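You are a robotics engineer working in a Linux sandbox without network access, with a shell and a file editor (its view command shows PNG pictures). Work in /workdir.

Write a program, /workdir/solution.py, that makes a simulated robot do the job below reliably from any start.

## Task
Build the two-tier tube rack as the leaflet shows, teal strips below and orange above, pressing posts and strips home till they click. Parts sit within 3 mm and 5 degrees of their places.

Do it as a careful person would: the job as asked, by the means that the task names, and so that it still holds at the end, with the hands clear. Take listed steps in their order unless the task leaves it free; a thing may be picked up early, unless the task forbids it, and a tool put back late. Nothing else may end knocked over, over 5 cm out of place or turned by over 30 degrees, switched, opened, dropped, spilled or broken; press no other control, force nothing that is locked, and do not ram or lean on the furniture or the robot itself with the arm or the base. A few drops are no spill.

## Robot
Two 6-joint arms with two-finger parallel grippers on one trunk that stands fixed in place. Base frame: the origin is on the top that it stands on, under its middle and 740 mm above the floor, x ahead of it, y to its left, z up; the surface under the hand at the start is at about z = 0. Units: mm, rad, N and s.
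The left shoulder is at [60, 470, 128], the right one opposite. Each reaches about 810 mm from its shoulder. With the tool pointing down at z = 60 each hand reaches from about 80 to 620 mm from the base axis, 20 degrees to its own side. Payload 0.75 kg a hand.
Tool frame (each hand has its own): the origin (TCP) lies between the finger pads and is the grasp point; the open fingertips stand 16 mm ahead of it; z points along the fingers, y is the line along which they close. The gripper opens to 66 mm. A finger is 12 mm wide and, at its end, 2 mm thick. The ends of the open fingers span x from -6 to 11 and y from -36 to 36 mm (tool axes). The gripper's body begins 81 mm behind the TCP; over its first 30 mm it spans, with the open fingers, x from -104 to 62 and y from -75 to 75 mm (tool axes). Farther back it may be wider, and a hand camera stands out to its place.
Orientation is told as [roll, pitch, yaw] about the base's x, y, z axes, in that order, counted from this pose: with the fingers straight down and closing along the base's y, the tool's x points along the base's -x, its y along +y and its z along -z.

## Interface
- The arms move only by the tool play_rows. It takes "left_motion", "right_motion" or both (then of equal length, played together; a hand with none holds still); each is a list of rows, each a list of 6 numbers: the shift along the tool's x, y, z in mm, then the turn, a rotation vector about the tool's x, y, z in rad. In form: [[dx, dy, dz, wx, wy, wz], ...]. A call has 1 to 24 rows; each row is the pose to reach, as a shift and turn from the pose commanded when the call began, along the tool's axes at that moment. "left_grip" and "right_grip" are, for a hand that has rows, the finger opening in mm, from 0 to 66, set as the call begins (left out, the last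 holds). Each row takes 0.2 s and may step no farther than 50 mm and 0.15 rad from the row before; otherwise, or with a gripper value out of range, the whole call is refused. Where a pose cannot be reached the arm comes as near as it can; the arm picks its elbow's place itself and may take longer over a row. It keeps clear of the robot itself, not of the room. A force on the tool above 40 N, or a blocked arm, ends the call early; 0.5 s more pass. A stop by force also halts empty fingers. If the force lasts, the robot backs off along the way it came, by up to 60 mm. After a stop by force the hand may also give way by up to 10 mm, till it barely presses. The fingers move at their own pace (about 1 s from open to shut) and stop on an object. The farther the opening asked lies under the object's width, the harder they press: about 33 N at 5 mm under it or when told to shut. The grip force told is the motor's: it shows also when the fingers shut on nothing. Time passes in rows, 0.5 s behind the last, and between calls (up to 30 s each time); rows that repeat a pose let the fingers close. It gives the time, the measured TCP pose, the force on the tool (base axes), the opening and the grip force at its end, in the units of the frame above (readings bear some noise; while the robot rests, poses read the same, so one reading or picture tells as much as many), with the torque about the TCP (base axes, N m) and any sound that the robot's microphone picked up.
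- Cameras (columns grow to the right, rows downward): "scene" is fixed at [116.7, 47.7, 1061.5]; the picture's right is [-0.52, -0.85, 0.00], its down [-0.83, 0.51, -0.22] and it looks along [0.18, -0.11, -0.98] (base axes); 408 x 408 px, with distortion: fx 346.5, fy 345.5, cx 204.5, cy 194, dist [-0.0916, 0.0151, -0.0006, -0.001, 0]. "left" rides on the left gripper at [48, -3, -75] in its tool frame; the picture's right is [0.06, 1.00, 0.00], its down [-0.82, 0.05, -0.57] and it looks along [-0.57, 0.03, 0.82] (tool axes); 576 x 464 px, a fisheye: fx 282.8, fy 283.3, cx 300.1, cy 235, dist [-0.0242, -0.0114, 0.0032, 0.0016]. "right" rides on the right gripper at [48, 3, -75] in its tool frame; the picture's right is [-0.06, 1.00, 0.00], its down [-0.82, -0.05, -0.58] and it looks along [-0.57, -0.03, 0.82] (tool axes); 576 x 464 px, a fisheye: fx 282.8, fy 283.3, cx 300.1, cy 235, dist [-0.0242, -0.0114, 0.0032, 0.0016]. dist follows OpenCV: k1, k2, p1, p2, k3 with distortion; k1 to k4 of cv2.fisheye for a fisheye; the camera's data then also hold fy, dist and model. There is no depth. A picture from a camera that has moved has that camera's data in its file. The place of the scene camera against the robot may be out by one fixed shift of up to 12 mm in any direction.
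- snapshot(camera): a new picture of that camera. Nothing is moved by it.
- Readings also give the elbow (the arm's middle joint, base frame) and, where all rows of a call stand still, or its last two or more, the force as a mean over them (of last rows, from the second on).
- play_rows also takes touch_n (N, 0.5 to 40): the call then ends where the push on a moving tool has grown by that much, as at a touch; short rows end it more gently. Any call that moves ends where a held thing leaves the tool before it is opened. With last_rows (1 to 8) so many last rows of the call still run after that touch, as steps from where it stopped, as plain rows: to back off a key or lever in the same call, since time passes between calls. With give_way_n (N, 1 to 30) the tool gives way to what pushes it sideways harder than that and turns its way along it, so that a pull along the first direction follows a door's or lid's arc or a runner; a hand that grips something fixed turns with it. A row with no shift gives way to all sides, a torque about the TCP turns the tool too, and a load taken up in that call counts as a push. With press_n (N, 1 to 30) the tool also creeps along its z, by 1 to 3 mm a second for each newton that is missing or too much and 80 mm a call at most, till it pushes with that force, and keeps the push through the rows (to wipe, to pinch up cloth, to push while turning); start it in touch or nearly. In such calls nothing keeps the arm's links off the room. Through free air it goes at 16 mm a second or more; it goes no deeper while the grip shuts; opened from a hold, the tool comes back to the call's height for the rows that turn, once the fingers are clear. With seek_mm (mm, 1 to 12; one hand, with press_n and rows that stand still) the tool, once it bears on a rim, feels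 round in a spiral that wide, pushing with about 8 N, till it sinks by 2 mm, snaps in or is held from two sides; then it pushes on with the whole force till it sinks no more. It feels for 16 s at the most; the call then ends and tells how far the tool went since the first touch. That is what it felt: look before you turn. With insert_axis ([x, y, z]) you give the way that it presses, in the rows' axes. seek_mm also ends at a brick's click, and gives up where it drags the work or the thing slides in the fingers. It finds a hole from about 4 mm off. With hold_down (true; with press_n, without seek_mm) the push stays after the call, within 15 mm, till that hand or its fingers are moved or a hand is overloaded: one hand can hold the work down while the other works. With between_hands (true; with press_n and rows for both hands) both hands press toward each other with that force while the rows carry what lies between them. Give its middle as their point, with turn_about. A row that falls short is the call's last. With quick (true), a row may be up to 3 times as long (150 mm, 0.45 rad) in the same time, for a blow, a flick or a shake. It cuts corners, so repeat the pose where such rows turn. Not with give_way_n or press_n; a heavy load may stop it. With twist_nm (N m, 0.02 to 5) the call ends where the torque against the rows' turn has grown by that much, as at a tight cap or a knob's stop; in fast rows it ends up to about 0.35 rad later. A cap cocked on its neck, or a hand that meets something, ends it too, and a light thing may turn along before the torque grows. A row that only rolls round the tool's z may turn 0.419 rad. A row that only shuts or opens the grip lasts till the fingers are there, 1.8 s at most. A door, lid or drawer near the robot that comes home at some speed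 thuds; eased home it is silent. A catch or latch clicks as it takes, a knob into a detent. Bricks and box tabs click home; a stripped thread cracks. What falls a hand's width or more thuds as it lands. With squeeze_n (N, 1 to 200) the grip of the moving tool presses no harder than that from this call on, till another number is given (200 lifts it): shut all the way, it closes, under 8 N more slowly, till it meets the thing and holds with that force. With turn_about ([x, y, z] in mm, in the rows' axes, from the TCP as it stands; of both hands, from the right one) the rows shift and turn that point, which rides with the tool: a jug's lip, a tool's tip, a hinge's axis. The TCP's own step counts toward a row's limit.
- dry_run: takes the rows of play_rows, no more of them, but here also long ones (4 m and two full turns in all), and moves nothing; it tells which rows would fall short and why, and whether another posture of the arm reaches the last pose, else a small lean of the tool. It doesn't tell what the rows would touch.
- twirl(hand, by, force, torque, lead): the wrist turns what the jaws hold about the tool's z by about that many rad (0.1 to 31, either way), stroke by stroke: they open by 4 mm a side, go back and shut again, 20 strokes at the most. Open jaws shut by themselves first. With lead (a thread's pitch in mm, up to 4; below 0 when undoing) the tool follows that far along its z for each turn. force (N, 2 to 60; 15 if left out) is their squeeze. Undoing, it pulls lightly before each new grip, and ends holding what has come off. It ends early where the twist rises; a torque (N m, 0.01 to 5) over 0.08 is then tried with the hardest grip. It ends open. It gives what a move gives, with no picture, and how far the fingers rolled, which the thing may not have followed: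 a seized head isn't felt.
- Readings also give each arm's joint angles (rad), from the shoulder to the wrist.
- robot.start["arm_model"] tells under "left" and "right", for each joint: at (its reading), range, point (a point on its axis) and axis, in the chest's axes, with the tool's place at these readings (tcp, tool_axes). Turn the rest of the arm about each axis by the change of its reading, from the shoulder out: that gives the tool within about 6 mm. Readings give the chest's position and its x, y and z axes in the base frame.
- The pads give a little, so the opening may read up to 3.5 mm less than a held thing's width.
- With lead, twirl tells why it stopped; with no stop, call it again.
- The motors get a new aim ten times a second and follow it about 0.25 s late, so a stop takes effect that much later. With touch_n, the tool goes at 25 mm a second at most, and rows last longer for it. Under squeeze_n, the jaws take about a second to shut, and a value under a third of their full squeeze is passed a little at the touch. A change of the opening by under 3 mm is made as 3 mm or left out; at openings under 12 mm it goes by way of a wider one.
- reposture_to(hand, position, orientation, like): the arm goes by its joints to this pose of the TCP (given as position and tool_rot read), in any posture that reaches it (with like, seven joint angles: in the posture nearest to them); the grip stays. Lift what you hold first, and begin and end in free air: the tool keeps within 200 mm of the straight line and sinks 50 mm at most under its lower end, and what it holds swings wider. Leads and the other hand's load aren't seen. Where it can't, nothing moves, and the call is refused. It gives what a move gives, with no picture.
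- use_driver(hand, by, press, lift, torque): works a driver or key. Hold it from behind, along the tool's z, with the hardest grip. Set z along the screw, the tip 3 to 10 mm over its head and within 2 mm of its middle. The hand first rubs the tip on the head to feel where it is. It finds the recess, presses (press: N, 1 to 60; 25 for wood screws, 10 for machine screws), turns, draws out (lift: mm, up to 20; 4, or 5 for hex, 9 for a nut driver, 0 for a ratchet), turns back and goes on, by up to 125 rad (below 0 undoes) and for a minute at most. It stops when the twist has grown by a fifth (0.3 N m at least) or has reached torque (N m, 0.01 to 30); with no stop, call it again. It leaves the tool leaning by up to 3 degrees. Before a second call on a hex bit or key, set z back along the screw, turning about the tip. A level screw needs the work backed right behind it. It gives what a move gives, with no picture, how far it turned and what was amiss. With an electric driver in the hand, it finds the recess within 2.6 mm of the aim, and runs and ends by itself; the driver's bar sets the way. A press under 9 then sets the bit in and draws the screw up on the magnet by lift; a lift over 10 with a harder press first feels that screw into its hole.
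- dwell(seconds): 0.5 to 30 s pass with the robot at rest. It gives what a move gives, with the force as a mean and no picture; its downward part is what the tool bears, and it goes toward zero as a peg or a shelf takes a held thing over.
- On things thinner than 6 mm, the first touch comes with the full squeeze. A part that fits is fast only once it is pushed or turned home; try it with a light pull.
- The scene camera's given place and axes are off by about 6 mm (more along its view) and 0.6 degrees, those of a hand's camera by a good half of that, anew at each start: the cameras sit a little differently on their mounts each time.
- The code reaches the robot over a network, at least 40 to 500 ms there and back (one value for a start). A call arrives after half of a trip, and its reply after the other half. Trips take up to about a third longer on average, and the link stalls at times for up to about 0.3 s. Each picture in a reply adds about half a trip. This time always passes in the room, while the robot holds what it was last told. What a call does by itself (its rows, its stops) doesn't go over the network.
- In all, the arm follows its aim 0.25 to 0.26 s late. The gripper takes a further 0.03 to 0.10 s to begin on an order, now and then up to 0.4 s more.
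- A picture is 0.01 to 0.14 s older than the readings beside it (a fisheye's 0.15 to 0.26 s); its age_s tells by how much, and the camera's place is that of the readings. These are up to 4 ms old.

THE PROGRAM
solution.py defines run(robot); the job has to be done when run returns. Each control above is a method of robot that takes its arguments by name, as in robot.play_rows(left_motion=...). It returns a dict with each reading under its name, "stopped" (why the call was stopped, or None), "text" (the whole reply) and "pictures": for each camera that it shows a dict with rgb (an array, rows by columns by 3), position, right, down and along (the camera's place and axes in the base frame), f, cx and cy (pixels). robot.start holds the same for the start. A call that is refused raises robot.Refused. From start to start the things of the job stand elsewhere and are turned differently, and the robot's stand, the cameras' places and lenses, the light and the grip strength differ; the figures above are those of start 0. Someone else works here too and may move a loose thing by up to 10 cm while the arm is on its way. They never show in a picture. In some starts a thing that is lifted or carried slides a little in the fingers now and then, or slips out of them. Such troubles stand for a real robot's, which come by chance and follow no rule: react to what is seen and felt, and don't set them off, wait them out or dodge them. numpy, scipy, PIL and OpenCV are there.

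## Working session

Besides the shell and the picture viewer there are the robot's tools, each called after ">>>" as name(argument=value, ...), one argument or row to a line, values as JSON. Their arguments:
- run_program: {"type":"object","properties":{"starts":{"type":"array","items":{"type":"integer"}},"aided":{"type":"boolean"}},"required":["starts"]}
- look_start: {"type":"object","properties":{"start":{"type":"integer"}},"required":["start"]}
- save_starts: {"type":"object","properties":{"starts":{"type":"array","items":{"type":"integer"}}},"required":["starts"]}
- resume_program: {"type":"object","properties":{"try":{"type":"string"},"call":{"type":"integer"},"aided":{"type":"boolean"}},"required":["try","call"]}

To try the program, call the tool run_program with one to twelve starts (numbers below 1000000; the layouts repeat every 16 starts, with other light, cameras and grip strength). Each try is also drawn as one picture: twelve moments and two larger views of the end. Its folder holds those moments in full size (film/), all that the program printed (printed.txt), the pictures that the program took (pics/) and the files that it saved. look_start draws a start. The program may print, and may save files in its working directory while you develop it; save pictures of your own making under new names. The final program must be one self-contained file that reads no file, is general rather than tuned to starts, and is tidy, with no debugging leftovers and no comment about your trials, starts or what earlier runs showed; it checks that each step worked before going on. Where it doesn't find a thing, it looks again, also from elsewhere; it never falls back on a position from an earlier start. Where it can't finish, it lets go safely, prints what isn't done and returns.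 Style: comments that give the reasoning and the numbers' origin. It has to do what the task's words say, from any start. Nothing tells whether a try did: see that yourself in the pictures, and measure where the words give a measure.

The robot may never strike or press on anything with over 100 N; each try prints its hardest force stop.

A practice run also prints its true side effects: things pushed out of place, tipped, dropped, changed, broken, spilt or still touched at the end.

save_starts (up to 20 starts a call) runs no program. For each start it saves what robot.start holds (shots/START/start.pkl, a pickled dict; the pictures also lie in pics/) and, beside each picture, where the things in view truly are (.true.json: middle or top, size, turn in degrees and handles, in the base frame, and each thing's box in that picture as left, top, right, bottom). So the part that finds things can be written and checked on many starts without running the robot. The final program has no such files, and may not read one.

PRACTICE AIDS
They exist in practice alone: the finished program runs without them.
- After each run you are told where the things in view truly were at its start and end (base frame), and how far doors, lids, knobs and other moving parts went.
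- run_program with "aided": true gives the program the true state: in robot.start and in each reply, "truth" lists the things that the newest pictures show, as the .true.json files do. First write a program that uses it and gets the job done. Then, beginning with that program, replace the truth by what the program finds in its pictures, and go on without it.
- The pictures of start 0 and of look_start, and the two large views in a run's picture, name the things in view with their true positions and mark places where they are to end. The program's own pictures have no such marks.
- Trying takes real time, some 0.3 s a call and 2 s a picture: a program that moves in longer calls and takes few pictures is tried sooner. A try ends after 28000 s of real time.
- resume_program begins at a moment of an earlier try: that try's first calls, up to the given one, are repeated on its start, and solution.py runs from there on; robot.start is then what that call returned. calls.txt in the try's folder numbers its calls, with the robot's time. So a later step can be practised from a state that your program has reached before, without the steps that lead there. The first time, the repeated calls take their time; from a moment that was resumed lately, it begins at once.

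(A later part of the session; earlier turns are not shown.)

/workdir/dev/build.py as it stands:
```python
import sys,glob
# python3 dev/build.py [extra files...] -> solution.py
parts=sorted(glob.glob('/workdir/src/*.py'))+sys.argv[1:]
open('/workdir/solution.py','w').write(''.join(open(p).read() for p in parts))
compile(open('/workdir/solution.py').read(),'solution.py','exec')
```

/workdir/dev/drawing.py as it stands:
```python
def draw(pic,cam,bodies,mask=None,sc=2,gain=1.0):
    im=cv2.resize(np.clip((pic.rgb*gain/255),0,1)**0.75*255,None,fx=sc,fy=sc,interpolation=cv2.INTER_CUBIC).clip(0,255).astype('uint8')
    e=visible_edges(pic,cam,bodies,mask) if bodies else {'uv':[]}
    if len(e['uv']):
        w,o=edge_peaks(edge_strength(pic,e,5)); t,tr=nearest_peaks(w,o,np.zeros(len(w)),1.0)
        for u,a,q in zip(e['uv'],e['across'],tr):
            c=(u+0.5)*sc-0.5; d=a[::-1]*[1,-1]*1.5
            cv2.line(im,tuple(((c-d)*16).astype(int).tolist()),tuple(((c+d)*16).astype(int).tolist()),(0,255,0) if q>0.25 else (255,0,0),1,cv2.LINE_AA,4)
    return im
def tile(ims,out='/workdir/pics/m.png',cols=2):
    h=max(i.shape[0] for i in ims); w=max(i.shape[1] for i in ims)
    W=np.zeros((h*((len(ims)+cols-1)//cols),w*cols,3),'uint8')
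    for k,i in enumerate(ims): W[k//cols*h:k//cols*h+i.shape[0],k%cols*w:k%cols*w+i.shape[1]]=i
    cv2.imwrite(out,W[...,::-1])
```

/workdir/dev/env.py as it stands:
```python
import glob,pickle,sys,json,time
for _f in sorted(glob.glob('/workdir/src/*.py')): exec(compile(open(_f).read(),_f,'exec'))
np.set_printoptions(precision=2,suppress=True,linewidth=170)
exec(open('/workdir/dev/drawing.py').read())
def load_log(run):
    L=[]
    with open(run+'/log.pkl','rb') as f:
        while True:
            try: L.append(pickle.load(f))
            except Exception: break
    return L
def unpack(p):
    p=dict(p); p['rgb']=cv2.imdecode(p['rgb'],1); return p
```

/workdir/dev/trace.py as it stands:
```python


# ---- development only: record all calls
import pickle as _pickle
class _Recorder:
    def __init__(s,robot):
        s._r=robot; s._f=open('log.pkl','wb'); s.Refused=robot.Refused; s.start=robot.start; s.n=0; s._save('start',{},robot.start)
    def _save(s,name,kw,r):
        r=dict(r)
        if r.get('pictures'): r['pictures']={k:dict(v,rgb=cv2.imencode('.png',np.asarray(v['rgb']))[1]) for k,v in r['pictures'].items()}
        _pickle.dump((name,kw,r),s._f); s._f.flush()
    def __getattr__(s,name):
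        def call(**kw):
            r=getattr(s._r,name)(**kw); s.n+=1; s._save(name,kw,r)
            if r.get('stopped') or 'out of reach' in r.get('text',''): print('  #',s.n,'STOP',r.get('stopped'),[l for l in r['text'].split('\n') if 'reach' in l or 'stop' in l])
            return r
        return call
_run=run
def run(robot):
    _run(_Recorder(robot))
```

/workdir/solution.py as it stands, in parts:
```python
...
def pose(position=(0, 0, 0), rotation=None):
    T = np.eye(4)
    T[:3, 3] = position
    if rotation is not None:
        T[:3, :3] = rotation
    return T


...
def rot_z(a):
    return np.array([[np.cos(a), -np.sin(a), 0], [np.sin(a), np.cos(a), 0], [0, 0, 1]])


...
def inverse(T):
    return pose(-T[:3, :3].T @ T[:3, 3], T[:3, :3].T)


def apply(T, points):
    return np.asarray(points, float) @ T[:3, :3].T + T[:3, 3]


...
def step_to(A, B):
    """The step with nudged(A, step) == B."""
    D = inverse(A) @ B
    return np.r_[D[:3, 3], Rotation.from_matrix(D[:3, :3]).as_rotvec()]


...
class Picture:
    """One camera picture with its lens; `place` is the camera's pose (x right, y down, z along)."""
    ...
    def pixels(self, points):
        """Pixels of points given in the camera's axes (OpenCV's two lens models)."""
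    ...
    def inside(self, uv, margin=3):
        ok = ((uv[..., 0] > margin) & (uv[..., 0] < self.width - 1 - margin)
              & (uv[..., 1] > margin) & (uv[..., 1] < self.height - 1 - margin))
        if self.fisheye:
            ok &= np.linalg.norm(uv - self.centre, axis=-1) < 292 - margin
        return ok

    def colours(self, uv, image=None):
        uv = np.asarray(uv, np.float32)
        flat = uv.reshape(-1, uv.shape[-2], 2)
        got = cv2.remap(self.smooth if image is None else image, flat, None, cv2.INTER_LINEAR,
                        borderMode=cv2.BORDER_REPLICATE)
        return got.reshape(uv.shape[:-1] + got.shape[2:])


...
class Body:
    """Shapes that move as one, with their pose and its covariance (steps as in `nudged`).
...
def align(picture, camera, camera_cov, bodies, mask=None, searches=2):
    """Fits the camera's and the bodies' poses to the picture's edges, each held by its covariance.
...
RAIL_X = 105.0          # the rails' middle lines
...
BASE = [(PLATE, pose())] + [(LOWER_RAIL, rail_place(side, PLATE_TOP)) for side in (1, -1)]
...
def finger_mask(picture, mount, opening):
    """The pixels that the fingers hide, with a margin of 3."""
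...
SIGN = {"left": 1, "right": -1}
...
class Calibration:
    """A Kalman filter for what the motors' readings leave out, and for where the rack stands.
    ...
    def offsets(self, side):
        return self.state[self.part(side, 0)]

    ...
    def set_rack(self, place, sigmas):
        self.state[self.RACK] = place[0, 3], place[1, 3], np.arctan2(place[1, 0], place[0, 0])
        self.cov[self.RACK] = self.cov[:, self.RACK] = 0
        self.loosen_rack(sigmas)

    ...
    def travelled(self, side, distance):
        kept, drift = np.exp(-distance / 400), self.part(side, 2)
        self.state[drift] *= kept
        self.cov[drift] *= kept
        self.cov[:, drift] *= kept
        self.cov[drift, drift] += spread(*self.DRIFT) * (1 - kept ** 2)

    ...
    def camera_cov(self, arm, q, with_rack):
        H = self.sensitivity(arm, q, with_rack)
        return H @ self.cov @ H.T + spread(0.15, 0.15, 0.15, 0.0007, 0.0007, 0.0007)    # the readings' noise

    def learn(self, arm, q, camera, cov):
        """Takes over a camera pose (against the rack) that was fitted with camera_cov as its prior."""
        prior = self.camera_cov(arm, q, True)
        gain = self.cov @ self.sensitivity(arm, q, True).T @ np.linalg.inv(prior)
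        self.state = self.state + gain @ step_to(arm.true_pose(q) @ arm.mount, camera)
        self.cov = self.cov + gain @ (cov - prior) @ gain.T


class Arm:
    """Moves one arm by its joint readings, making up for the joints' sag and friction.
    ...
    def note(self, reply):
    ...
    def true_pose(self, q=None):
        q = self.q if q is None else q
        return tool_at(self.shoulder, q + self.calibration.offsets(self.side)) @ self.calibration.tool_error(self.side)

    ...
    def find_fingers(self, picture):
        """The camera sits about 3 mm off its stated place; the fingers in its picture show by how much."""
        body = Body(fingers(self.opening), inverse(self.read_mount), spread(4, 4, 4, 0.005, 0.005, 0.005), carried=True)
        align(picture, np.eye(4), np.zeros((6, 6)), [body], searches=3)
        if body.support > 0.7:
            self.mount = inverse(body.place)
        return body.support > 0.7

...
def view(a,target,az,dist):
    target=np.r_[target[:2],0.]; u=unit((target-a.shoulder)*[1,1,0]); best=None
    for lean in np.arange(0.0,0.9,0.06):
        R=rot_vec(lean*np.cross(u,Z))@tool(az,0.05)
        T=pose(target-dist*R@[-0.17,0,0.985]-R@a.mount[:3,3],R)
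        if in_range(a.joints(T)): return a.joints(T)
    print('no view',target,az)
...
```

>>> run_program(
  starts=[32,17,18,19,20,21,22,25,26,29,30,31],
  aided=true,
)

```text
start 32: the program ran to its end; ended at 69 s after 44 calls; force stops 0; side effects: none; picture: runs/009_start32/film.png
truly, at the start (base frame, mm): white rack base middle [405.0, -16.0, 20.0], turned 175.0 degrees; long bright tube middle [161.0, 139.0, 6.0], turned -90.0 degrees; long bright tube middle [580.0, 317.0, 20.0], turned 147.0 degrees; long bright tube middle [313.0, 252.0, 22.0], turned -89.0 degrees; long bright tube middle [344.0, 252.0, 22.0], turned -89.0 degrees; long bright tube middle [375.0, 253.0, 22.0], turned -89.0 degrees; long bright tube middle [254.0, -261.0, 22.0], turned -92.0 degrees; long bright tube middle [285.0, -262.0, 22.0], turned -92.0 degrees; long bright tube middle [316.0, -263.0, 22.0], turned -92.0 degrees; long bright tube middle [585.0, -353.0, 6.0], turned -84.0 degrees; long bright tube middle [151.0, -215.0, 6.0], turned -97.0 degrees; black side rail middle [431.0, 222.0, 17.0], turned 3.0 degrees; black side rail middle [430.0, -260.0, 17.0], turned 0.0 degrees; short bright post middle [256.0, -415.0, 71.0], turned 91.0 degrees; short bright post middle [302.0, -415.0, 71.0], turned 91.0 degrees; short bright post middle [347.0, -414.0, 71.0], turned 91.0 degrees
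truly, at the end (base frame, mm): white rack base middle [405.0, -16.0, 20.0], turned 175.0 degrees; long bright tube middle [161.0, 139.0, 6.0], turned -90.0 degrees; long bright tube middle [580.0, 317.0, 20.0], turned 147.0 degrees; long bright tube middle [313.0, 252.0, 22.0], turned -89.0 degrees; long bright tube middle [344.0, 252.0, 22.0], turned -89.0 degrees; long bright tube middle [375.0, 253.0, 22.0], turned -89.0 degrees; long bright tube middle [254.0, -261.0, 22.0], turned -92.0 degrees; long bright tube middle [285.0, -262.0, 22.0], turned -92.0 degrees; long bright tube middle [316.0, -263.0, 22.0], turned -92.0 degrees; long bright tube middle [585.0, -353.0, 6.0], turned -84.0 degrees; long bright tube middle [151.0, -215.0, 6.0], turned -97.0 degrees; black side rail middle [431.0, 222.0, 17.0], turned 3.0 degrees; black side rail middle [430.0, -260.0, 17.0], turned 0.0 degrees; short bright post middle [256.0, -415.0, 71.0], turned 91.0 degrees; short bright post middle [302.0, -415.0, 71.0], turned 91.0 degrees; short bright post middle [347.0, -414.0, 71.0], turned 91.0 degrees

start 17: the program ran to its end; ended at 70 s after 44 calls; force stops 0; side effects: none; picture: runs/009_start17/film.png
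truly, at the start (base frame, mm): white rack base middle [401.0, 17.0, 20.0], turned -92.0 degrees; long bright tube middle [247.0, 319.0, 22.0], turned -90.0 degrees; long bright tube middle [278.0, 319.0, 22.0], turned -90.0 degrees; long bright tube middle [149.0, 206.0, 6.0], turned 113.0 degrees; long bright tube middle [340.0, 319.0, 22.0], turned -90.0 degrees; long bright tube middle [371.0, 319.0, 22.0], turned -90.0 degrees; long bright tube middle [157.0, -16.0, 6.0], turned -40.0 degrees; long bright tube middle [185.0, -384.0, 6.0], turned -84.0 degrees; long bright tube middle [259.0, -239.0, 6.0], turned 94.0 degrees; long bright tube middle [380.0, -278.0, 22.0], turned -85.0 degrees; long bright tube middle [411.0, -275.0, 22.0], turned -85.0 degrees; black side rail middle [430.0, 286.0, 17.0], turned 3.0 degrees; black side rail middle [610.0, -269.0, 17.0], turned -89.0 degrees; short bright post middle [299.0, -493.0, 71.0], turned 115.0 degrees; short bright post middle [341.0, -474.0, 71.0], turned 115.0 degrees; short bright post middle [382.0, -454.0, 71.0], turned 115.0 degrees
truly, at the end (base frame, mm): white rack base middle [401.0, 17.0, 20.0], turned -92.0 degrees; long bright tube middle [247.0, 319.0, 22.0], turned -90.0 degrees; long bright tube middle [278.0, 319.0, 22.0], turned -90.0 degrees; long bright tube middle [149.0, 206.0, 6.0], turned 113.0 degrees; long bright tube middle [340.0, 319.0, 22.0], turned -90.0 degrees; long bright tube middle [371.0, 319.0, 22.0], turned -90.0 degrees; long bright tube middle [157.0, -16.0, 6.0], turned -40.0 degrees; long bright tube middle [185.0, -384.0, 6.0], turned -84.0 degrees; long bright tube middle [259.0, -239.0, 6.0], turned 94.0 degrees; long bright tube middle [380.0, -278.0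, 22.0], turned -85.0 degrees; long bright tube middle [411.0, -275.0, 22.0], turned -85.0 degrees; black side rail middle [430.0, 286.0, 17.0], turned 3.0 degrees; black side rail middle [610.0, -269.0, 17.0], turned -89.0 degrees; short bright post middle [299.0, -493.0, 71.0], turned 115.0 degrees; short bright post middle [341.0, -474.0, 71.0], turned 115.0 degrees; short bright post middle [382.0, -454.0, 71.0], turned 115.0 degrees

start 18: the program ran to its end; ended at 65 s after 44 calls; force stops 0; side effects: none; picture: runs/009_start18/film.png
truly, at the start (base frame, mm): white rack base middle [420.0, 5.0, 20.0], turned -93.0 degrees; long bright tube middle [229.0, 233.0, 22.0], turned -88.0 degrees; long bright tube middle [166.0, 128.0, 6.0], turned 93.0 degrees; long bright tube middle [318.0, 327.0, 21.0], turned -85.0 degrees; long bright tube middle [257.0, 306.0, 22.0], turned 92.0 degrees; long bright tube middle [513.0, 319.0, 6.0], turned 92.0 degrees; long bright tube middle [61.0, -233.0, 10.0], turned 164.0 degrees; long bright tube middle [193.0, -249.0, 22.0], turned -85.0 degrees; long bright tube middle [217.0, -7.0, 6.0], turned -90.0 degrees; long bright tube middle [255.0, -243.0, 22.0], turned -85.0 degrees; long bright tube middle [531.0, -268.0, 19.0], turned -93.0 degrees; black side rail middle [421.0, 264.0, 17.0], turned 6.0 degrees; black side rail middle [413.0, -251.0, 17.0], turned 10.0 degrees; short bright post middle [327.0, -415.0, 71.0], turned 52.0 degrees; short bright post middle [364.0, -443.0, 71.0], turned 52.0 degrees; short bright post middle [400.0, -472.0, 71.0], turned 52.0 degrees
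truly, at the end (base frame, mm): white rack base middle [420.0, 5.0, 20.0], turned -93.0 degrees; long bright tube middle [229.0, 233.0, 22.0], turned -88.0 degrees; long bright tube middle [166.0, 128.0, 6.0], turned 93.0 degrees; long bright tube middle [318.0, 327.0, 21.0], turned -85.0 degrees; long bright tube middle [257.0, 306.0, 22.0], turned 92.0 degrees; long bright tube middle [513.0, 319.0, 6.0], turned 92.0 degrees; long bright tube middle [61.0, -233.0, 10.0], turned 164.0 degrees; long bright tube middle [193.0, -249.0, 22.0], turned -85.0 degrees; long bright tube middle [217.0, -7.0, 6.0], turned -90.0 degrees; long bright tube middle [255.0, -243.0, 22.0], turned -85.0 degrees; long bright tube middle [531.0, -268.0, 19.0], turned -93.0 degrees; black side rail middle [421.0, 264.0, 17.0], turned 6.0 degrees; black side rail middle [413.0, -251.0, 17.0], turned 10.0 degrees; short bright post middle [327.0, -415.0, 71.0], turned 52.0 degrees; short bright post middle [364.0, -443.0, 71.0], turned 52.0 degrees; short bright post middle [400.0, -472.0, 71.0], turned 52.0 degrees

start 19: the program ran to its end; ended at 62 s after 45 calls; force stops 0; side effects: none; picture: runs/009_start19/film.png
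truly, at the start (base frame, mm): white rack base middle [386.0, 10.0, 20.0], turned -87.0 degrees; long bright tube middle [252.0, 294.0, 22.0], turned -85.0 degrees; long bright tube middle [543.0, 161.0, 11.0], turned 101.0 degrees; long bright tube middle [314.0, 300.0, 22.0], turned -85.0 degrees; long bright tube middle [181.0, 180.0, 6.0], turned -77.0 degrees; long bright tube middle [375.0, 305.0, 22.0], turned -85.0 degrees; long bright tube middle [263.0, -244.0, 22.0], turned -102.0 degrees; long bright tube middle [293.0, -251.0, 22.0], turned -102.0 degrees; long bright tube middle [324.0, -257.0, 22.0], turned -102.0 degrees; long bright tube middle [486.0, -378.0, 6.0], turned -93.0 degrees; long bright tube middle [287.0, -499.0, 6.0], turned 169.0 degrees; black side rail middle [444.0, 281.0, 17.0], turned 0.0 degrees; black side rail middle [167.0, -238.0, 17.0], turned -17.0 degrees; short bright post middle [289.0, -408.0, 71.0], turned 90.0 degrees; short bright post middle [335.0, -407.0, 71.0], turned 90.0 degrees; short bright post middle [381.0, -407.0, 71.0], turned 90.0 degrees
truly, at the end (base frame, mm): white rack base middle [386.0, 10.0, 20.0], turned -87.0 degrees; long bright tube middle [252.0, 294.0, 22.0], turned -85.0 degrees; long bright tube middle [543.0, 161.0, 11.0], turned 101.0 degrees; long bright tube middle [314.0, 300.0, 22.0], turned -85.0 degrees; long bright tube middle [181.0, 180.0, 6.0], turned -77.0 degrees; long bright tube middle [375.0, 305.0, 22.0], turned -85.0 degrees; long bright tube middle [263.0, -244.0, 22.0], turned -102.0 degrees; long bright tube middle [293.0, -251.0, 22.0], turned -102.0 degrees; long bright tube middle [324.0, -257.0, 22.0], turned -102.0 degrees; long bright tube middle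 [486.0, -378.0, 6.0], turned -93.0 degrees; long bright tube middle [287.0, -499.0, 6.0], turned 169.0 degrees; black side rail middle [444.0, 281.0, 17.0], turned 0.0 degrees; black side rail middle [167.0, -238.0, 17.0], turned -17.0 degrees; short bright post middle [289.0, -408.0, 71.0], turned 90.0 degrees; short bright post middle [335.0, -407.0, 71.0], turned 90.0 degrees; short bright post middle [381.0, -407.0, 71.0], turned 90.0 degrees

start 20: the program ran to its end; ended at 79 s after 44 calls; force stops 0; side effects: none; picture: runs/009_start20/film.png
truly, at the start (base frame, mm): white rack base middle [373.0, -14.0, 20.0], turned -87.0 degrees; long bright tube middle [127.0, 247.0, 6.0], turned 42.0 degrees; long bright tube middle [256.0, 292.0, 22.0], turned -110.0 degrees; long bright tube middle [286.0, 281.0, 22.0], turned -110.0 degrees; long bright tube middle [315.0, 270.0, 22.0], turned -110.0 degrees; long bright tube middle [526.0, 343.0, 14.0], turned 67.0 degrees; long bright tube middle [81.0, -200.0, 9.0], turned -43.0 degrees; long bright tube middle [166.0, -14.0, 6.0], turned 135.0 degrees; long bright tube middle [325.0, -519.0, 6.0], turned 7.0 degrees; long bright tube middle [262.0, -276.0, 22.0], turned -103.0 degrees; long bright tube middle [478.0, -289.0, 14.0], turned -180.0 degrees; black side rail middle [426.0, 308.0, 17.0], turned 2.0 degrees; black side rail middle [550.0, -464.0, 17.0], turned -146.0 degrees; short bright post middle [306.0, -426.0, 71.0], turned 85.0 degrees; short bright post middle [352.0, -430.0, 71.0], turned 85.0 degrees; short bright post middle [398.0, -434.0, 71.0], turned 85.0 degrees
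truly, at the end (base frame, mm): white rack base middle [373.0, -14.0, 20.0], turned -87.0 degrees; long bright tube middle [127.0, 247.0, 6.0], turned 42.0 degrees; long bright tube middle [256.0, 292.0, 22.0], turned -110.0 degrees; long bright tube middle [286.0, 281.0, 22.0], turned -110.0 degrees; long bright tube middle [315.0, 270.0, 22.0], turned -110.0 degrees; long bright tube middle [526.0, 343.0, 14.0], turned 67.0 degrees; long bright tube middle [81.0, -200.0, 9.0], turned -43.0 degrees; long bright tube middle [166.0, -14.0, 6.0], turned 135.0 degrees; long bright tube middle [325.0, -519.0, 6.0], turned 7.0 degrees; long bright tube middle [262.0, -276.0, 22.0], turned -103.0 degrees; long bright tube middle [478.0, -289.0, 14.0], turned -180.0 degrees; black side rail middle [426.0, 308.0, 17.0], turned 2.0 degrees; black side rail middle [550.0, -464.0, 17.0], turned -146.0 degrees; short bright post middle [306.0, -426.0, 71.0], turned 85.0 degrees; short bright post middle [352.0, -430.0, 71.0], turned 85.0 degrees; short bright post middle [398.0, -434.0, 71.0], turned 85.0 degrees

start 21: the program ran to its end; ended at 60 s after 44 calls; force stops 0; side effects: none; picture: runs/009_start21/film.png
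truly, at the start (base frame, mm): white rack base middle [366.0, 17.0, 20.0], turned -89.0 degrees; long bright tube middle [211.0, 281.0, 6.0], turned 93.0 degrees; long bright tube middle [288.0, 276.0, 22.0], turned -94.0 degrees; long bright tube middle [319.0, 274.0, 22.0], turned -94.0 degrees; long bright tube middle [173.0, 287.0, 6.0], turned -94.0 degrees; long bright tube middle [523.0, 333.0, 18.0], turned 93.0 degrees; long bright tube middle [491.0, -295.0, 6.0], turned 85.0 degrees; long bright tube middle [284.0, -245.0, 22.0], turned -87.0 degrees; long bright tube middle [152.0, -101.0, 6.0], turned -116.0 degrees; long bright tube middle [221.0, -360.0, 6.0], turned -94.0 degrees; long bright tube middle [377.0, -240.0, 22.0], turned -87.0 degrees; black side rail middle [439.0, 262.0, 17.0], turned -3.0 degrees; black side rail middle [436.0, -263.0, 17.0], turned -2.0 degrees; short bright post middle [287.0, -413.0, 71.0], turned 79.0 degrees; short bright post middle [332.0, -422.0, 71.0], turned 79.0 degrees; short bright post middle [377.0, -431.0, 71.0], turned 79.0 degrees
truly, at the end (base frame, mm): white rack base middle [366.0, 17.0, 20.0], turned -89.0 degrees; long bright tube middle [211.0, 281.0, 6.0], turned 93.0 degrees; long bright tube middle [288.0, 276.0, 22.0], turned -94.0 degrees; long bright tube middle [319.0, 274.0, 22.0], turned -94.0 degrees; long bright tube middle [173.0, 287.0, 6.0], turned -94.0 degrees; long bright tube middle [523.0, 333.0, 18.0], turned 93.0 degrees; long bright tube middle [491.0, -295.0, 6.0], turned 85.0 degrees; long bright tube middle [284.0, -245.0, 22.0], turned -87.0 degrees; long bright tube middle [152.0, -101.0, 6.0], turned -116.0 degrees; long bright tube middle [221.0, -360.0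, 6.0], turned -94.0 degrees; long bright tube middle [377.0, -240.0, 22.0], turned -87.0 degrees; black side rail middle [439.0, 262.0, 17.0], turned -3.0 degrees; black side rail middle [436.0, -263.0, 17.0], turned -2.0 degrees; short bright post middle [287.0, -413.0, 71.0], turned 79.0 degrees; short bright post middle [332.0, -422.0, 71.0], turned 79.0 degrees; short bright post middle [377.0, -431.0, 71.0], turned 79.0 degrees

start 22: the program ran to its end; ended at 71 s after 44 calls; force stops 0; side effects: none; picture: runs/009_start22/film.png
truly, at the start (base frame, mm): white rack base middle [390.0, -97.0, 20.0], turned -95.0 degrees; long bright tube middle [248.0, 170.0, 22.0], turned -90.0 degrees; long bright tube middle [194.0, 189.0, 6.0], turned 103.0 degrees; long bright tube middle [310.0, 170.0, 22.0], turned -90.0 degrees; long bright tube middle [341.0, 170.0, 22.0], turned -90.0 degrees; long bright tube middle [516.0, 258.0, 6.0], turned 92.0 degrees; long bright tube middle [153.0, -97.0, 6.0], turned 123.0 degrees; long bright tube middle [470.0, -566.0, 11.0], turned -97.0 degrees; long bright tube middle [263.0, -358.0, 22.0], turned -86.0 degrees; long bright tube middle [111.0, -294.0, 6.0], turned 37.0 degrees; long bright tube middle [519.0, -476.0, 6.0], turned 87.0 degrees; black side rail middle [428.0, 210.0, 17.0], turned -2.0 degrees; black side rail middle [395.0, -386.0, 17.0], turned 8.0 degrees; short bright post middle [219.0, -540.0, 71.0], turned 91.0 degrees; short bright post middle [265.0, -539.0, 71.0], turned 91.0 degrees; short bright post middle [311.0, -538.0, 71.0], turned 91.0 degrees
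truly, at the end (base frame, mm): white rack base middle [390.0, -97.0, 20.0], turned -95.0 degrees; long bright tube middle [248.0, 170.0, 22.0], turned -90.0 degrees; long bright tube middle [194.0, 189.0, 6.0], turned 103.0 degrees; long bright tube middle [310.0, 170.0, 22.0], turned -90.0 degrees; long bright tube middle [341.0, 170.0, 22.0], turned -90.0 degrees; long bright tube middle [516.0, 258.0, 6.0], turned 92.0 degrees; long bright tube middle [153.0, -97.0, 6.0], turned 123.0 degrees; long bright tube middle [470.0, -566.0, 11.0], turned -97.0 degrees; long bright tube middle [263.0, -358.0, 22.0], turned -86.0 degrees; long bright tube middle [111.0, -294.0, 6.0], turned 37.0 degrees; long bright tube middle [519.0, -476.0, 6.0], turned 87.0 degrees; black side rail middle [428.0, 210.0, 17.0], turned -2.0 degrees; black side rail middle [395.0, -386.0, 17.0], turned 8.0 degrees; short bright post middle [219.0, -540.0, 71.0], turned 91.0 degrees; short bright post middle [265.0, -539.0, 71.0], turned 91.0 degrees; short bright post middle [311.0, -538.0, 71.0], turned 91.0 degrees

start 25: the program ran to its end; ended at 76 s after 44 calls; force stops 0; side effects: none; picture: runs/009_start25/film.png
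truly, at the start (base frame, mm): white rack base middle [351.0, -16.0, 20.0], turned 177.0 degrees; long bright tube middle [248.0, 270.0, 22.0], turned -90.0 degrees; long bright tube middle [501.0, 226.0, 6.0], turned -88.0 degrees; long bright tube middle [310.0, 270.0, 22.0], turned -90.0 degrees; long bright tube middle [423.0, 284.0, 6.0], turned 96.0 degrees; long bright tube middle [372.0, 270.0, 22.0], turned -90.0 degrees; long bright tube middle [161.0, -185.0, 6.0], turned 95.0 degrees; long bright tube middle [214.0, -303.0, 6.0], turned -92.0 degrees; long bright tube middle [310.0, -270.0, 22.0], turned -90.0 degrees; long bright tube middle [574.0, -347.0, 6.0], turned 122.0 degrees; long bright tube middle [372.0, -270.0, 22.0], turned -90.0 degrees; black side rail middle [172.0, 262.0, 17.0], turned -174.0 degrees; black side rail middle [434.0, -289.0, 17.0], turned 2.0 degrees; short bright post middle [293.0, -483.0, 71.0], turned 106.0 degrees; short bright post middle [337.0, -471.0, 71.0], turned 106.0 degrees; short bright post middle [381.0, -459.0, 71.0], turned 106.0 degrees
truly, at the end (base frame, mm): white rack base middle [351.0, -16.0, 20.0], turned 177.0 degrees; long bright tube middle [248.0, 270.0, 22.0], turned -90.0 degrees; long bright tube middle [501.0, 226.0, 6.0], turned -88.0 degrees; long bright tube middle [310.0, 270.0, 22.0], turned -90.0 degrees; long bright tube middle [423.0, 284.0, 6.0], turned 96.0 degrees; long bright tube middle [372.0, 270.0, 22.0], turned -90.0 degrees; long bright tube middle [161.0, -185.0, 6.0], turned 95.0 degrees; long bright tube middle [214.0, -303.0, 6.0], turned -92.0 degrees; long bright tube middle [310.0, -270.0, 22.0], turned -90.0 degrees; long bright tube middle [574.0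, -347.0, 6.0], turned 122.0 degrees; long bright tube middle [372.0, -270.0, 22.0], turned -90.0 degrees; black side rail middle [172.0, 262.0, 17.0], turned -174.0 degrees; black side rail middle [434.0, -289.0, 17.0], turned 2.0 degrees; short bright post middle [293.0, -483.0, 71.0], turned 106.0 degrees; short bright post middle [337.0, -471.0, 71.0], turned 106.0 degrees; short bright post middle [381.0, -459.0, 71.0], turned 106.0 degrees

start 26: the program ran to its end; ended at 60 s after 44 calls; force stops 0; side effects: none; picture: runs/009_start26/film.png
truly, at the start (base frame, mm): white rack base middle [277.0, 22.0, 20.0], turned -1.0 degrees; long bright tube middle [206.0, 300.0, 22.0], turned -93.0 degrees; long bright tube middle [237.0, 299.0, 22.0], turned -93.0 degrees; long bright tube middle [268.0, 297.0, 22.0], turned -93.0 degrees; long bright tube middle [469.0, 249.0, 6.0], turned 87.0 degrees; long bright tube middle [330.0, 294.0, 22.0], turned -93.0 degrees; long bright tube middle [293.0, -272.0, 22.0], turned -100.0 degrees; long bright tube middle [212.0, -207.0, 6.0], turned 33.0 degrees; long bright tube middle [354.0, -283.0, 22.0], turned -100.0 degrees; long bright tube middle [574.0, -393.0, 12.0], turned 86.0 degrees; long bright tube middle [474.0, -410.0, 6.0], turned 90.0 degrees; black side rail middle [382.0, 306.0, 17.0], turned -3.0 degrees; black side rail middle [477.0, -3.0, 17.0], turned 153.0 degrees; short bright post middle [197.0, -466.0, 71.0], turned 86.0 degrees; short bright post middle [243.0, -469.0, 71.0], turned 86.0 degrees; short bright post middle [289.0, -471.0, 71.0], turned 86.0 degrees
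truly, at the end (base frame, mm): white rack base middle [277.0, 22.0, 20.0], turned -1.0 degrees; long bright tube middle [206.0, 300.0, 22.0], turned -93.0 degrees; long bright tube middle [237.0, 299.0, 22.0], turned -93.0 degrees; long bright tube middle [268.0, 297.0, 22.0], turned -93.0 degrees; long bright tube middle [469.0, 249.0, 6.0], turned 87.0 degrees; long bright tube middle [330.0, 294.0, 22.0], turned -93.0 degrees; long bright tube middle [293.0, -272.0, 22.0], turned -100.0 degrees; long bright tube middle [212.0, -207.0, 6.0], turned 33.0 degrees; long bright tube middle [354.0, -283.0, 22.0], turned -100.0 degrees; long bright tube middle [574.0, -393.0, 12.0], turned 86.0 degrees; long bright tube middle [474.0, -410.0, 6.0], turned 90.0 degrees; black side rail middle [382.0, 306.0, 17.0], turned -3.0 degrees; black side rail middle [477.0, -3.0, 17.0], turned 153.0 degrees; short bright post middle [197.0, -466.0, 71.0], turned 86.0 degrees; short bright post middle [243.0, -469.0, 71.0], turned 86.0 degrees; short bright post middle [289.0, -471.0, 71.0], turned 86.0 degrees

start 29: the program ran to its end; ended at 81 s after 45 calls; force stops 0; side effects: none; picture: runs/009_start29/film.png
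truly, at the start (base frame, mm): white rack base middle [410.0, -35.0, 20.0], turned -179.0 degrees; long bright tube middle [98.0, 221.0, 10.0], turned -29.0 degrees; long bright tube middle [531.0, 344.0, 11.0], turned -59.0 degrees; long bright tube middle [242.0, 227.0, 22.0], turned -87.0 degrees; long bright tube middle [273.0, 228.0, 22.0], turned -87.0 degrees; long bright tube middle [304.0, 229.0, 22.0], turned -87.0 degrees; long bright tube middle [164.0, -301.0, 10.0], turned -169.0 degrees; long bright tube middle [198.0, -114.0, 6.0], turned -99.0 degrees; long bright tube middle [587.0, -399.0, 14.0], turned -176.0 degrees; long bright tube middle [348.0, -276.0, 22.0], turned -89.0 degrees; long bright tube middle [215.0, -456.0, 6.0], turned 91.0 degrees; black side rail middle [409.0, 220.0, 17.0], turned -8.0 degrees; black side rail middle [430.0, -260.0, 17.0], turned 0.0 degrees; short bright post middle [289.0, -448.0, 71.0], turned 62.0 degrees; short bright post middle [329.0, -470.0, 71.0], turned 62.0 degrees; short bright post middle [370.0, -492.0, 71.0], turned 62.0 degrees
truly, at the end (base frame, mm): white rack base middle [410.0, -35.0, 20.0], turned -179.0 degrees; long bright tube middle [98.0, 221.0, 10.0], turned -29.0 degrees; long bright tube middle [531.0, 344.0, 11.0], turned -59.0 degrees; long bright tube middle [242.0, 227.0, 22.0], turned -87.0 degrees; long bright tube middle [273.0, 228.0, 22.0], turned -87.0 degrees; long bright tube middle [304.0, 229.0, 22.0], turned -87.0 degrees; long bright tube middle [164.0, -301.0, 10.0], turned -169.0 degrees; long bright tube middle [198.0, -114.0, 6.0], turned -99.0 degrees; long bright tube middle [587.0, -399.0, 14.0], turned -176.0 degrees; long bright tube middle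 [348.0, -276.0, 22.0], turned -89.0 degrees; long bright tube middle [215.0, -456.0, 6.0], turned 91.0 degrees; black side rail middle [409.0, 220.0, 17.0], turned -8.0 degrees; black side rail middle [430.0, -260.0, 17.0], turned 0.0 degrees; short bright post middle [289.0, -448.0, 71.0], turned 62.0 degrees; short bright post middle [329.0, -470.0, 71.0], turned 62.0 degrees; short bright post middle [370.0, -492.0, 71.0], turned 62.0 degrees

start 30: the program ran to its end; ended at 79 s after 44 calls; force stops 0; side effects: none; picture: runs/009_start30/film.png
truly, at the start (base frame, mm): white rack base middle [396.0, -1.0, 20.0], turned -87.0 degrees; long bright tube middle [579.0, 317.0, 13.0], turned -143.0 degrees; long bright tube middle [279.0, 270.0, 22.0], turned -90.0 degrees; long bright tube middle [161.0, 107.0, 6.0], turned 40.0 degrees; long bright tube middle [341.0, 270.0, 22.0], turned -90.0 degrees; long bright tube middle [372.0, 270.0, 22.0], turned -90.0 degrees; long bright tube middle [185.0, -179.0, 6.0], turned -89.0 degrees; long bright tube middle [270.0, -526.0, 6.0], turned 21.0 degrees; long bright tube middle [310.0, -273.0, 22.0], turned -91.0 degrees; long bright tube middle [569.0, -327.0, 6.0], turned 6.0 degrees; long bright tube middle [372.0, -274.0, 22.0], turned -91.0 degrees; black side rail middle [435.0, 305.0, 17.0], turned 1.0 degrees; black side rail middle [429.0, -259.0, 17.0], turned -2.0 degrees; short bright post middle [271.0, -429.0, 71.0], turned 91.0 degrees; short bright post middle [317.0, -428.0, 71.0], turned 91.0 degrees; short bright post middle [363.0, -427.0, 71.0], turned 91.0 degrees
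truly, at the end (base frame, mm): white rack base middle [396.0, -1.0, 20.0], turned -87.0 degrees; long bright tube middle [579.0, 317.0, 13.0], turned -143.0 degrees; long bright tube middle [279.0, 270.0, 22.0], turned -90.0 degrees; long bright tube middle [161.0, 107.0, 6.0], turned 40.0 degrees; long bright tube middle [341.0, 270.0, 22.0], turned -90.0 degrees; long bright tube middle [372.0, 270.0, 22.0], turned -90.0 degrees; long bright tube middle [185.0, -179.0, 6.0], turned -89.0 degrees; long bright tube middle [270.0, -526.0, 6.0], turned 21.0 degrees; long bright tube middle [310.0, -273.0, 22.0], turned -91.0 degrees; long bright tube middle [569.0, -327.0, 6.0], turned 6.0 degrees; long bright tube middle [372.0, -274.0, 22.0], turned -91.0 degrees; black side rail middle [435.0, 305.0, 17.0], turned 1.0 degrees; black side rail middle [429.0, -259.0, 17.0], turned -2.0 degrees; short bright post middle [271.0, -429.0, 71.0], turned 91.0 degrees; short bright post middle [317.0, -428.0, 71.0], turned 91.0 degrees; short bright post middle [363.0, -427.0, 71.0], turned 91.0 degrees

start 31: the program ran to its end; ended at 66 s after 44 calls; force stops 0; side effects: none; picture: runs/009_start31/film.png
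truly, at the start (base frame, mm): white rack base middle [363.0, -91.0, 20.0], turned -94.0 degrees; long bright tube middle [265.0, 191.0, 22.0], turned -94.0 degrees; long bright tube middle [296.0, 189.0, 22.0], turned -94.0 degrees; long bright tube middle [563.0, 90.0, 6.0], turned 94.0 degrees; long bright tube middle [192.0, 126.0, 6.0], turned -98.0 degrees; long bright tube middle [389.0, 183.0, 22.0], turned -94.0 degrees; long bright tube middle [228.0, -622.0, 6.0], turned -167.0 degrees; long bright tube middle [163.0, -221.0, 6.0], turned -57.0 degrees; long bright tube middle [336.0, -349.0, 22.0], turned -104.0 degrees; long bright tube middle [535.0, -169.0, 6.0], turned 88.0 degrees; long bright tube middle [619.0, -482.0, 18.0], turned -139.0 degrees; black side rail middle [487.0, 251.0, 17.0], turned 178.0 degrees; black side rail middle [467.0, -345.0, 17.0], turned -3.0 degrees; short bright post middle [208.0, -549.0, 71.0], turned 95.0 degrees; short bright post middle [254.0, -545.0, 71.0], turned 95.0 degrees; short bright post middle [300.0, -541.0, 71.0], turned 95.0 degrees
truly, at the end (base frame, mm): white rack base middle [363.0, -91.0, 20.0], turned -94.0 degrees; long bright tube middle [265.0, 191.0, 22.0], turned -94.0 degrees; long bright tube middle [296.0, 189.0, 22.0], turned -94.0 degrees; long bright tube middle [563.0, 90.0, 6.0], turned 94.0 degrees; long bright tube middle [192.0, 126.0, 6.0], turned -98.0 degrees; long bright tube middle [389.0, 183.0, 22.0], turned -94.0 degrees; long bright tube middle [228.0, -622.0, 6.0], turned -167.0 degrees; long bright tube middle [163.0, -221.0, 6.0], turned -57.0 degrees; long bright tube middle [336.0, -349.0, 22.0], turned -104.0 degrees; long bright tube middle [535.0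, -169.0, 6.0], turned 88.0 degrees; long bright tube middle [619.0, -482.0, 18.0], turned -139.0 degrees; black side rail middle [487.0, 251.0, 17.0], turned 178.0 degrees; black side rail middle [467.0, -345.0, 17.0], turned -3.0 degrees; short bright post middle [208.0, -549.0, 71.0], turned 95.0 degrees; short bright post middle [254.0, -545.0, 71.0], turned 95.0 degrees; short bright post middle [300.0, -541.0, 71.0], turned 95.0 degrees
```

```bash
cd /workdir
cat > src/e_find.py <<'E'


# ---------------------------------------------------------------- finding things on the table

CELL = 2.0      # mm a pixel in a plan view
GROUND = np.stack(np.meshgrid(np.arange(-60, 760, CELL), np.arange(-780, 560, CELL), indexing="ij"), -1)


class PlanView:
    """A picture laid out on a level plane as (log brightness, log red/green, log blue/green)."""

    def __init__(self, picture, camera, height, white=(0, 0)):
        points = np.dstack([GROUND, np.full(GROUND.shape[:2], float(height))])
        uv = picture.pixels(apply(inverse(camera), points))
        # Beyond 55 degrees from the vertical, things hide each other and a pixel covers several mm.
        steep = np.linalg.norm(GROUND - camera[:2, 3], axis=-1) < 1.43 * (camera[2, 3] - height)
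        valid = picture.inside(uv) & steep & (picture.colours(uv, picture.mask) == 0)
        r, g, b = np.moveaxis(np.log(picture.colours(uv, picture.rgb) + 8), -1, 0)
        top, left, rows, columns = np.array(cv2.boundingRect(valid.astype(np.uint8)))[[1, 0, 3, 2]]
        crop = np.s_[top:top + max(rows, 1), left:left + max(columns, 1)]
        self.image = np.dstack([(r + g + b) / 3, r - g - white[0], b - g - white[1], valid])[crop].astype(np.float32)
        self.corner = GROUND[top, left]

    def turned(self, angle):
        """The view resampled with its rows running along `angle`, and the map from (row, column) to base x, y."""
        axes = np.array([[-np.sin(angle), np.cos(angle)], [np.cos(angle), np.sin(angle)]]).T
        size = np.ceil(np.abs(axes.T) @ self.image.shape[:2]).astype(int) + 2
        shift = np.array(self.image.shape[:2]) / 2 - axes @ size / 2
        warp = np.column_stack([axes, shift])[::-1][:, [1, 0, 2]]
        image = cv2.warpAffine(self.image, warp, tuple(size[::-1].tolist()),
                               flags=cv2.INTER_LINEAR | cv2.WARP_INVERSE_MAP)
        return image, np.column_stack([CELL * axes, self.corner + CELL * shift])


def box_mean(image, along, across):
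    return cv2.blur(image, (int(along / CELL) | 1, int(across / CELL) | 1), borderType=cv2.BORDER_CONSTANT)


def both_sides(image, distance, axis=0):
    return np.roll(image, int(distance / CELL), axis), np.roll(image, -int(distance / CELL), axis)


def ramp(x, low, high):
    return np.clip((x - low) / (high - low), 0, 1)


def best_peaks(score, to_base, angle, least):
    rows, columns = np.nonzero((score > least) & (score == cv2.dilate(score, np.ones((9, 31), np.uint8))))
    return [(score[r, c], to_base @ [r, c, 1], angle) for r, c in zip(rows, columns)]


def find_plates(view):
    """Places where a bright plate lies between two dark rails, the likeliest first."""
    found = []
    for angle in np.arange(0, np.pi, np.pi / 36):
        image, to_base = view.turned(angle)
        valid = (image[..., 3] > 0.99).astype(np.float32)

        def level(along, across):
            seen = box_mean(valid, along, across)
            return np.where(seen > 0.3, box_mean(image[..., 0] * valid, along, across) / (seen + 1e-6), np.nan)

        rails = np.fmax(*both_sides(level(16, 170), RAIL_X, 1))
        rims = np.fmin(*both_sides(level(150, 24), 86))
        beyond = np.fmax(*both_sides(level(150, 20), 122))
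        middle = level(150, 150)
        score = np.minimum(middle, rims) - rails + 1.5 * np.minimum(rims - beyond, 0.5)
        found += best_peaks(np.nan_to_num(score).astype(np.float32), to_base, angle, 0.5)
    return [pose((*xy, 0), rot_z(angle)) for _, xy, angle in sorted(found, key=lambda f: -f[0])]
E
cat > dev/t_base.py <<'E'
exec(open('/workdir/dev/env.py').read())
def views(run):
    L=load_log(run)
    class R: start=dict(L[0][2],pictures={k:unpack(v) for k,v in L[0][2]['pictures'].items()})
    cal=Calibration(); arms={s:Arm(R,s,cal) for s in SIGN}
    for s,a in arms.items(): a.find_fingers(Picture(R.start['pictures'][s]))
    V=[]; truth={}
    for n,kw,r in L:
        for t in r.get('truth') or []: truth[(t['name'],tuple(t['centre']))]=t
        if n=='snapshot':
            a=arms[kw['camera']]; a.note(last); p=Picture(unpack(r['pictures'][a.side])); p.mask=finger_mask(p,a.mount,a.opening); V.append((a,p,a.q))
        else: last=r
    return cal,arms,V,list(truth.values())
def calibrate(run,verbose=True):
    cal,arms,V,truth=views(run); tb=[t for t in truth if 'base' in t['name']][0]
    out=[]; lastq={}
    for i,(a,p,q) in enumerate(V):
        if a.side in lastq: cal.travelled(a.side,np.abs(q-lastq[a.side])@[400,500,400,150,200,150])
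        lastq[a.side]=q
        cam=a.true_pose(q)@a.mount
        if i==0:
            t0=time.time(); F=find_plates(PlanView(p,cam,15)); 
            if verbose: print('plates',len(F),[(f[:2,3].round(),round(np.degrees(np.arctan2(f[1,0],f[0,0])))) for f in F[:2]],round(time.time()-t0,2))
            cal.set_rack(F[0],(25,25,0.1))
            b=Body(BASE,cal.rack); c2,C=align(p,cam,cal.camera_cov(a,q,True)*0.3,[b],p.mask,3)
        b=Body(BASE,cal.rack); c2,C=align(p,cam,cal.camera_cov(a,q,True),[b],p.mask,3)
        s=step_to(cam,c2); out.append(f'{b.seen}:{b.support:.2f}:{np.linalg.norm(s[:3]):.0f}')
        if b.seen>80 and b.support>0.55: cal.learn(a,q,c2,C[:6,:6])
    if verbose: print(run[-2:],' '.join(out)); print('   rack',cal.state[36:38],np.degrees(cal.state[38]).round(1),tb['centre'],tb['yaw'],np.degrees(cal.offsets('left')),np.degrees(cal.offsets('right')))
    return cal,arms,V,truth
if __name__=='__main__':
    for run in sorted(glob.glob('runs/009_*')): calibrate(run)
E
python3 dev/t_base.py
```

```text
plates 383 [(array([400.,  31.]), 85), (array([402.,  32.]), 90)] 0.29
17 434:0.85:20 411:0.90:3 362:0.85:1 468:0.85:1 486:0.83:1 224:0.84:1 389:0.86:0 254:0.89:0 389:0.84:9 413:0.84:2 421:0.87:1 468:0.83:0 487:0.81:1 112:0.79:1 309:0.87:1 251:0.85:0 153:0.82:0 0:0.00:0 102:0.82:0
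   rack [398.88   9.76] 87.4 [401.0, 17.0, 20.0] -92.0 [-0.44  0.22 -0.61 -1.43 -1.08 -2.26] [-0.12 -0.04  0.16 -2.31  2.46 -0.69]
plates 396 [(array([424., -15.]), 85), (array([422., -16.]), 90)] 0.28
18 461:0.77:17 434:0.89:2 471:0.82:1 453:0.86:1 488:0.82:1 151:0.93:1 259:0.86:1 304:0.88:0 403:0.84:11 423:0.83:1 405:0.80:1 454:0.81:0 486:0.78:1 123:0.87:1 276:0.83:0 299:0.88:0 192:0.84:0 0:0.00:0 167:0.74:0
   rack [414.28   6.33] 87.6 [420.0, 5.0, 20.0] -93.0 [ 0.77  0.35 -0.38 -1.02  2.89 -0.26] [ 0.27  0.4  -0.6  -0.    1.24 -1.  ]
plates 365 [(array([394.,  24.]), 90), (array([398.,  25.]), 95)] 0.28
19 465:0.78:18 424:0.91:1 340:0.86:2 455:0.84:1 489:0.85:3 211:0.89:2 406:0.84:1 259:0.89:2 399:0.84:3 401:0.89:2 405:0.79:1 464:0.80:0 488:0.75:2 220:0.89:1 365:0.85:1 191:0.81:1 93:0.85:0 0:0.00:0 178:0.81:0
   rack [392.11   5.64] 92.8 [386.0, 10.0, 20.0] -87.0 [ 0.56  0.66 -0.64 -2.6  -1.61 -2.02] [ 0.84  0.57 -0.73 -3.61 -0.37  1.66]
plates 407 [(array([356.,  -5.]), 85), (array([354.,  -6.]), 90)] 0.29
20 467:0.78:15 419:0.87:10 338:0.81:2 464:0.82:1 487:0.71:1 193:0.78:1 441:0.82:1 170:0.79:0 452:0.83:7 454:0.90:1 401:0.83:0 457:0.80:0 483:0.81:2 169:0.87:1 361:0.86:1 228:0.83:1 152:0.81:1 0:0.00:0 281:0.88:0
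   rack [373.76 -16.23] 92.5 [373.0, -14.0, 20.0] -87.0 [-0.96  0.55 -1.08  1.23 -0.87 -6.  ] [-0.8   0.11 -0.35  0.38  1.7   0.03]
plates 332 [(array([357.,   8.]), 95), (array([358.,   8.]), 90)] 0.28
21 502:0.80:15 405:0.89:2 386:0.84:2 452:0.81:1 485:0.77:3 205:0.86:3 438:0.84:1 236:0.85:0 449:0.82:2 426:0.92:2 402:0.83:1 467:0.83:0 489:0.76:2 188:0.89:1 416:0.82:1 189:0.81:1 94:0.83:0 0:0.00:0 281:0.81:1
   rack [361.83  17.58] 91.2 [366.0, 17.0, 20.0] -89.0 [-0.31  0.4  -0.52  0.88  1.44  2.84] [ 0.09  0.03 -0.07 -0.32  1.05  3.35]
plates 354 [(array([378., -98.]), 80), (array([ 379., -100.]), 85)] 0.29
22 374:0.89:11 385:0.87:7 410:0.83:1 484:0.85:1 486:0.82:2 89:0.93:1 347:0.92:0 169:0.87:1 435:0.82:9 411:0.89:2 318:0.84:2 515:0.81:1 471:0.82:2 196:0.84:1 352:0.83:2 251:0.82:1 242:0.82:1 0:0.00:0 228:0.87:1
   rack [390.71 -94.77] 85.3 [390.0, -97.0, 20.0] -95.0 [ 0.4  -0.6   0.45 -0.33  0.13 -4.04] [-1.17  0.09 -0.09  3.47 -0.34  4.83]
plates 399 [(array([353., -37.]), 175), (array([352., -40.]), 0)] 0.3
25 456:0.84:18 377:0.79:3 432:0.72:1 383:0.73:3 397:0.75:0 207:0.87:1 427:0.77:0 219:0.83:1 440:0.81:13 331:0.84:1 426:0.73:0 395:0.66:0 419:0.70:2 286:0.85:1 303:0.79:0 229:0.72:0 112:0.55:1 0:0.00:0 168:0.82:0
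   rack [348.84 -12.93] 177.8 [351.0, -16.0, 20.0] 177.0 [ 0.48  0.25 -0.08  0.61  2.5  -0.13] [ 1.49 -0.01  0.04 -2.14 -1.23 -1.7 ]
plates 353 [(array([282.,  42.]), 0), (array([286.,  43.]), 175)] 0.29
26 388:0.71:19 375:0.78:1 405:0.72:0 377:0.73:0 336:0.79:2 278:0.89:1 313:0.68:1 133:0.69:0 430:0.77:5 366:0.83:2 409:0.77:1 347:0.80:1 411:0.84:1 220:0.90:2 252:0.74:0 103:0.62:1 0:0.00:0 0:0.00:0 282:0.87:1
   rack [282.05  20.25] -0.9 [277.0, 22.0, 20.0] -1.0 [ 0.29 -0.17 -0.16 -1.21 -1.41  0.76] [-0.29 -0.3   0.22 -0.06 -0.59  0.41]
plates 421 [(array([418., -42.]), 0), (array([417., -43.]), 175)] 0.28
29 398:0.83:12 428:0.83:3 396:0.81:1 422:0.79:1 418:0.72:1 146:0.82:1 229:0.90:1 204:0.77:1 407:0.83:6 373:0.77:2 438:0.76:1 435:0.82:1 426:0.79:1 228:0.80:1 278:0.88:0 216:0.80:1 216:0.62:1 0:0.00:0 181:0.91:1
   rack [410.8  -32.68] 1.6 [410.0, -35.0, 20.0] -179.0 [ 1.12  0.01 -0.24 -1.37  1.68 -3.58] [ 0.41 -0.13  0.24 -0.03 -1.53 -3.77]
plates 358 [(array([394.,   4.]), 90), (array([395.,   5.]), 95)] 0.29
30 435:0.83:8 399:0.92:4 368:0.87:1 459:0.86:1 486:0.81:1 161:0.85:1 372:0.85:1 249:0.89:1 399:0.87:3 422:0.92:1 426:0.83:1 465:0.85:1 487:0.84:1 224:0.87:2 354:0.88:1 225:0.89:1 137:0.84:1 0:0.00:0 215:0.88:0
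   rack [397.55  -4.53] 92.9 [396.0, -1.0, 20.0] -87.0 [-0.13  0.56 -0.83 -0.75 -0.43 -3.31] [ 0.42  0.49 -0.44 -2.11  0.47  1.65]
plates 438 [(array([ 354., -102.]), 85), (array([ 360., -102.]), 90)] 0.28
31 369:0.89:7 438:0.88:2 428:0.86:0 484:0.85:0 491:0.82:2 124:0.90:1 379:0.89:1 163:0.91:0 434:0.88:5 421:0.92:2 353:0.88:1 500:0.82:1 469:0.89:2 235:0.86:1 445:0.88:1 233:0.86:1 208:0.85:1 0:0.00:0 316:0.87:1
   rack [362.61 -88.17] 86.2 [363.0, -91.0, 20.0] -94.0 [ 0.4  -0.13 -0.15  0.36  1.53 -0.31] [-0.7   0.06 -0.29  2.6   0.    0.55]
plates 390 [(array([410., -16.]), 170), (array([410., -14.]), 175)] 0.29
32 404:0.80:17 416:0.73:3 413:0.83:1 424:0.83:1 416:0.82:1 124:0.76:2 249:0.88:1 204:0.76:1 399:0.84:7 326:0.81:1 414:0.74:2 410:0.80:0 423:0.71:0 208:0.85:2 255:0.88:0 238:0.69:0 196:0.78:0 0:0.00:0 187:0.91:0
   rack [411.71 -12.4 ] 175.9 [405.0, -16.0, 20.0] 175.0 [ 0.68  0.24 -0.4  -0.31  0.3  -2.94] [ 0.75  0.27 -0.41 -0.86 -2.57 -1.04]
```

```bash
cd /workdir; cat > dev/cache.py <<'E'
__name__='x'; exec(open('/workdir/dev/t_base.py').read())
import os
def white_of(cal,V,side):
    W=[]
    for a,p,q in V:
        if a.side!=side: continue
        g=np.stack(np.meshgrid(np.linspace(-70,70,8),np.linspace(-80,80,8),[6.]),-1).reshape(1,-1,3)
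        uv=p.pixels(apply(inverse(a.true_pose(q)@a.mount)@cal.rack,g)); ok=p.inside(uv)&(p.colours(uv,p.mask)==0); c=np.log(p.colours(uv)[ok]+8)
        W+=list(c[c.max(1)<5.5])
    W=np.array(W); return np.median(W[:,[0,2]]-W[:,[1]],0)
def survey(run):
    cal,arms,V,truth=calibrate(run,False); out=[]
    W={s:white_of(cal,V,s) for s in SIGN}
    for a,p,q in V:
        cal.travelled(a.side,2000)
        out.append(dict(side=a.side,pic=p,cam=a.true_pose(q)@a.mount,cov=cal.camera_cov(a,q,False),white=W[a.side]))
    return cal,out,truth
E
cat > dev/t1.py <<'E'
exec(open('/workdir/dev/cache.py').read())
ims=[]
for st,i in [(25,14),(26,6),(29,16),(20,15),(25,7),(18,13)]:
    cal,S,truth=survey(f'runs/009_start{st}'); v=S[i]; print(st,v['white'])
    pv=PlanView(v['pic'],v['cam'],10,v['white']); I=pv.image[::-1,::-1][-260:]; m=I[...,3:]
    f=np.concatenate([(I[...,0]-3.3)*110,128+I[...,1]*500,128+I[...,2]*600],1).clip(0,255)*np.tile(m[...,0],3)
    ims.append(np.dstack([f]*3).astype('uint8'))
tile(ims,cols=1)
E
python3 dev/t1.py
```

```text
25 [-0.01 -0.  ]
26 [ 0.01 -0.02]
29 [-0.02  0.02]
20 [ 0.04 -0.06]
25 [-0.01  0.01]
18 [ 0.04 -0.04]
```

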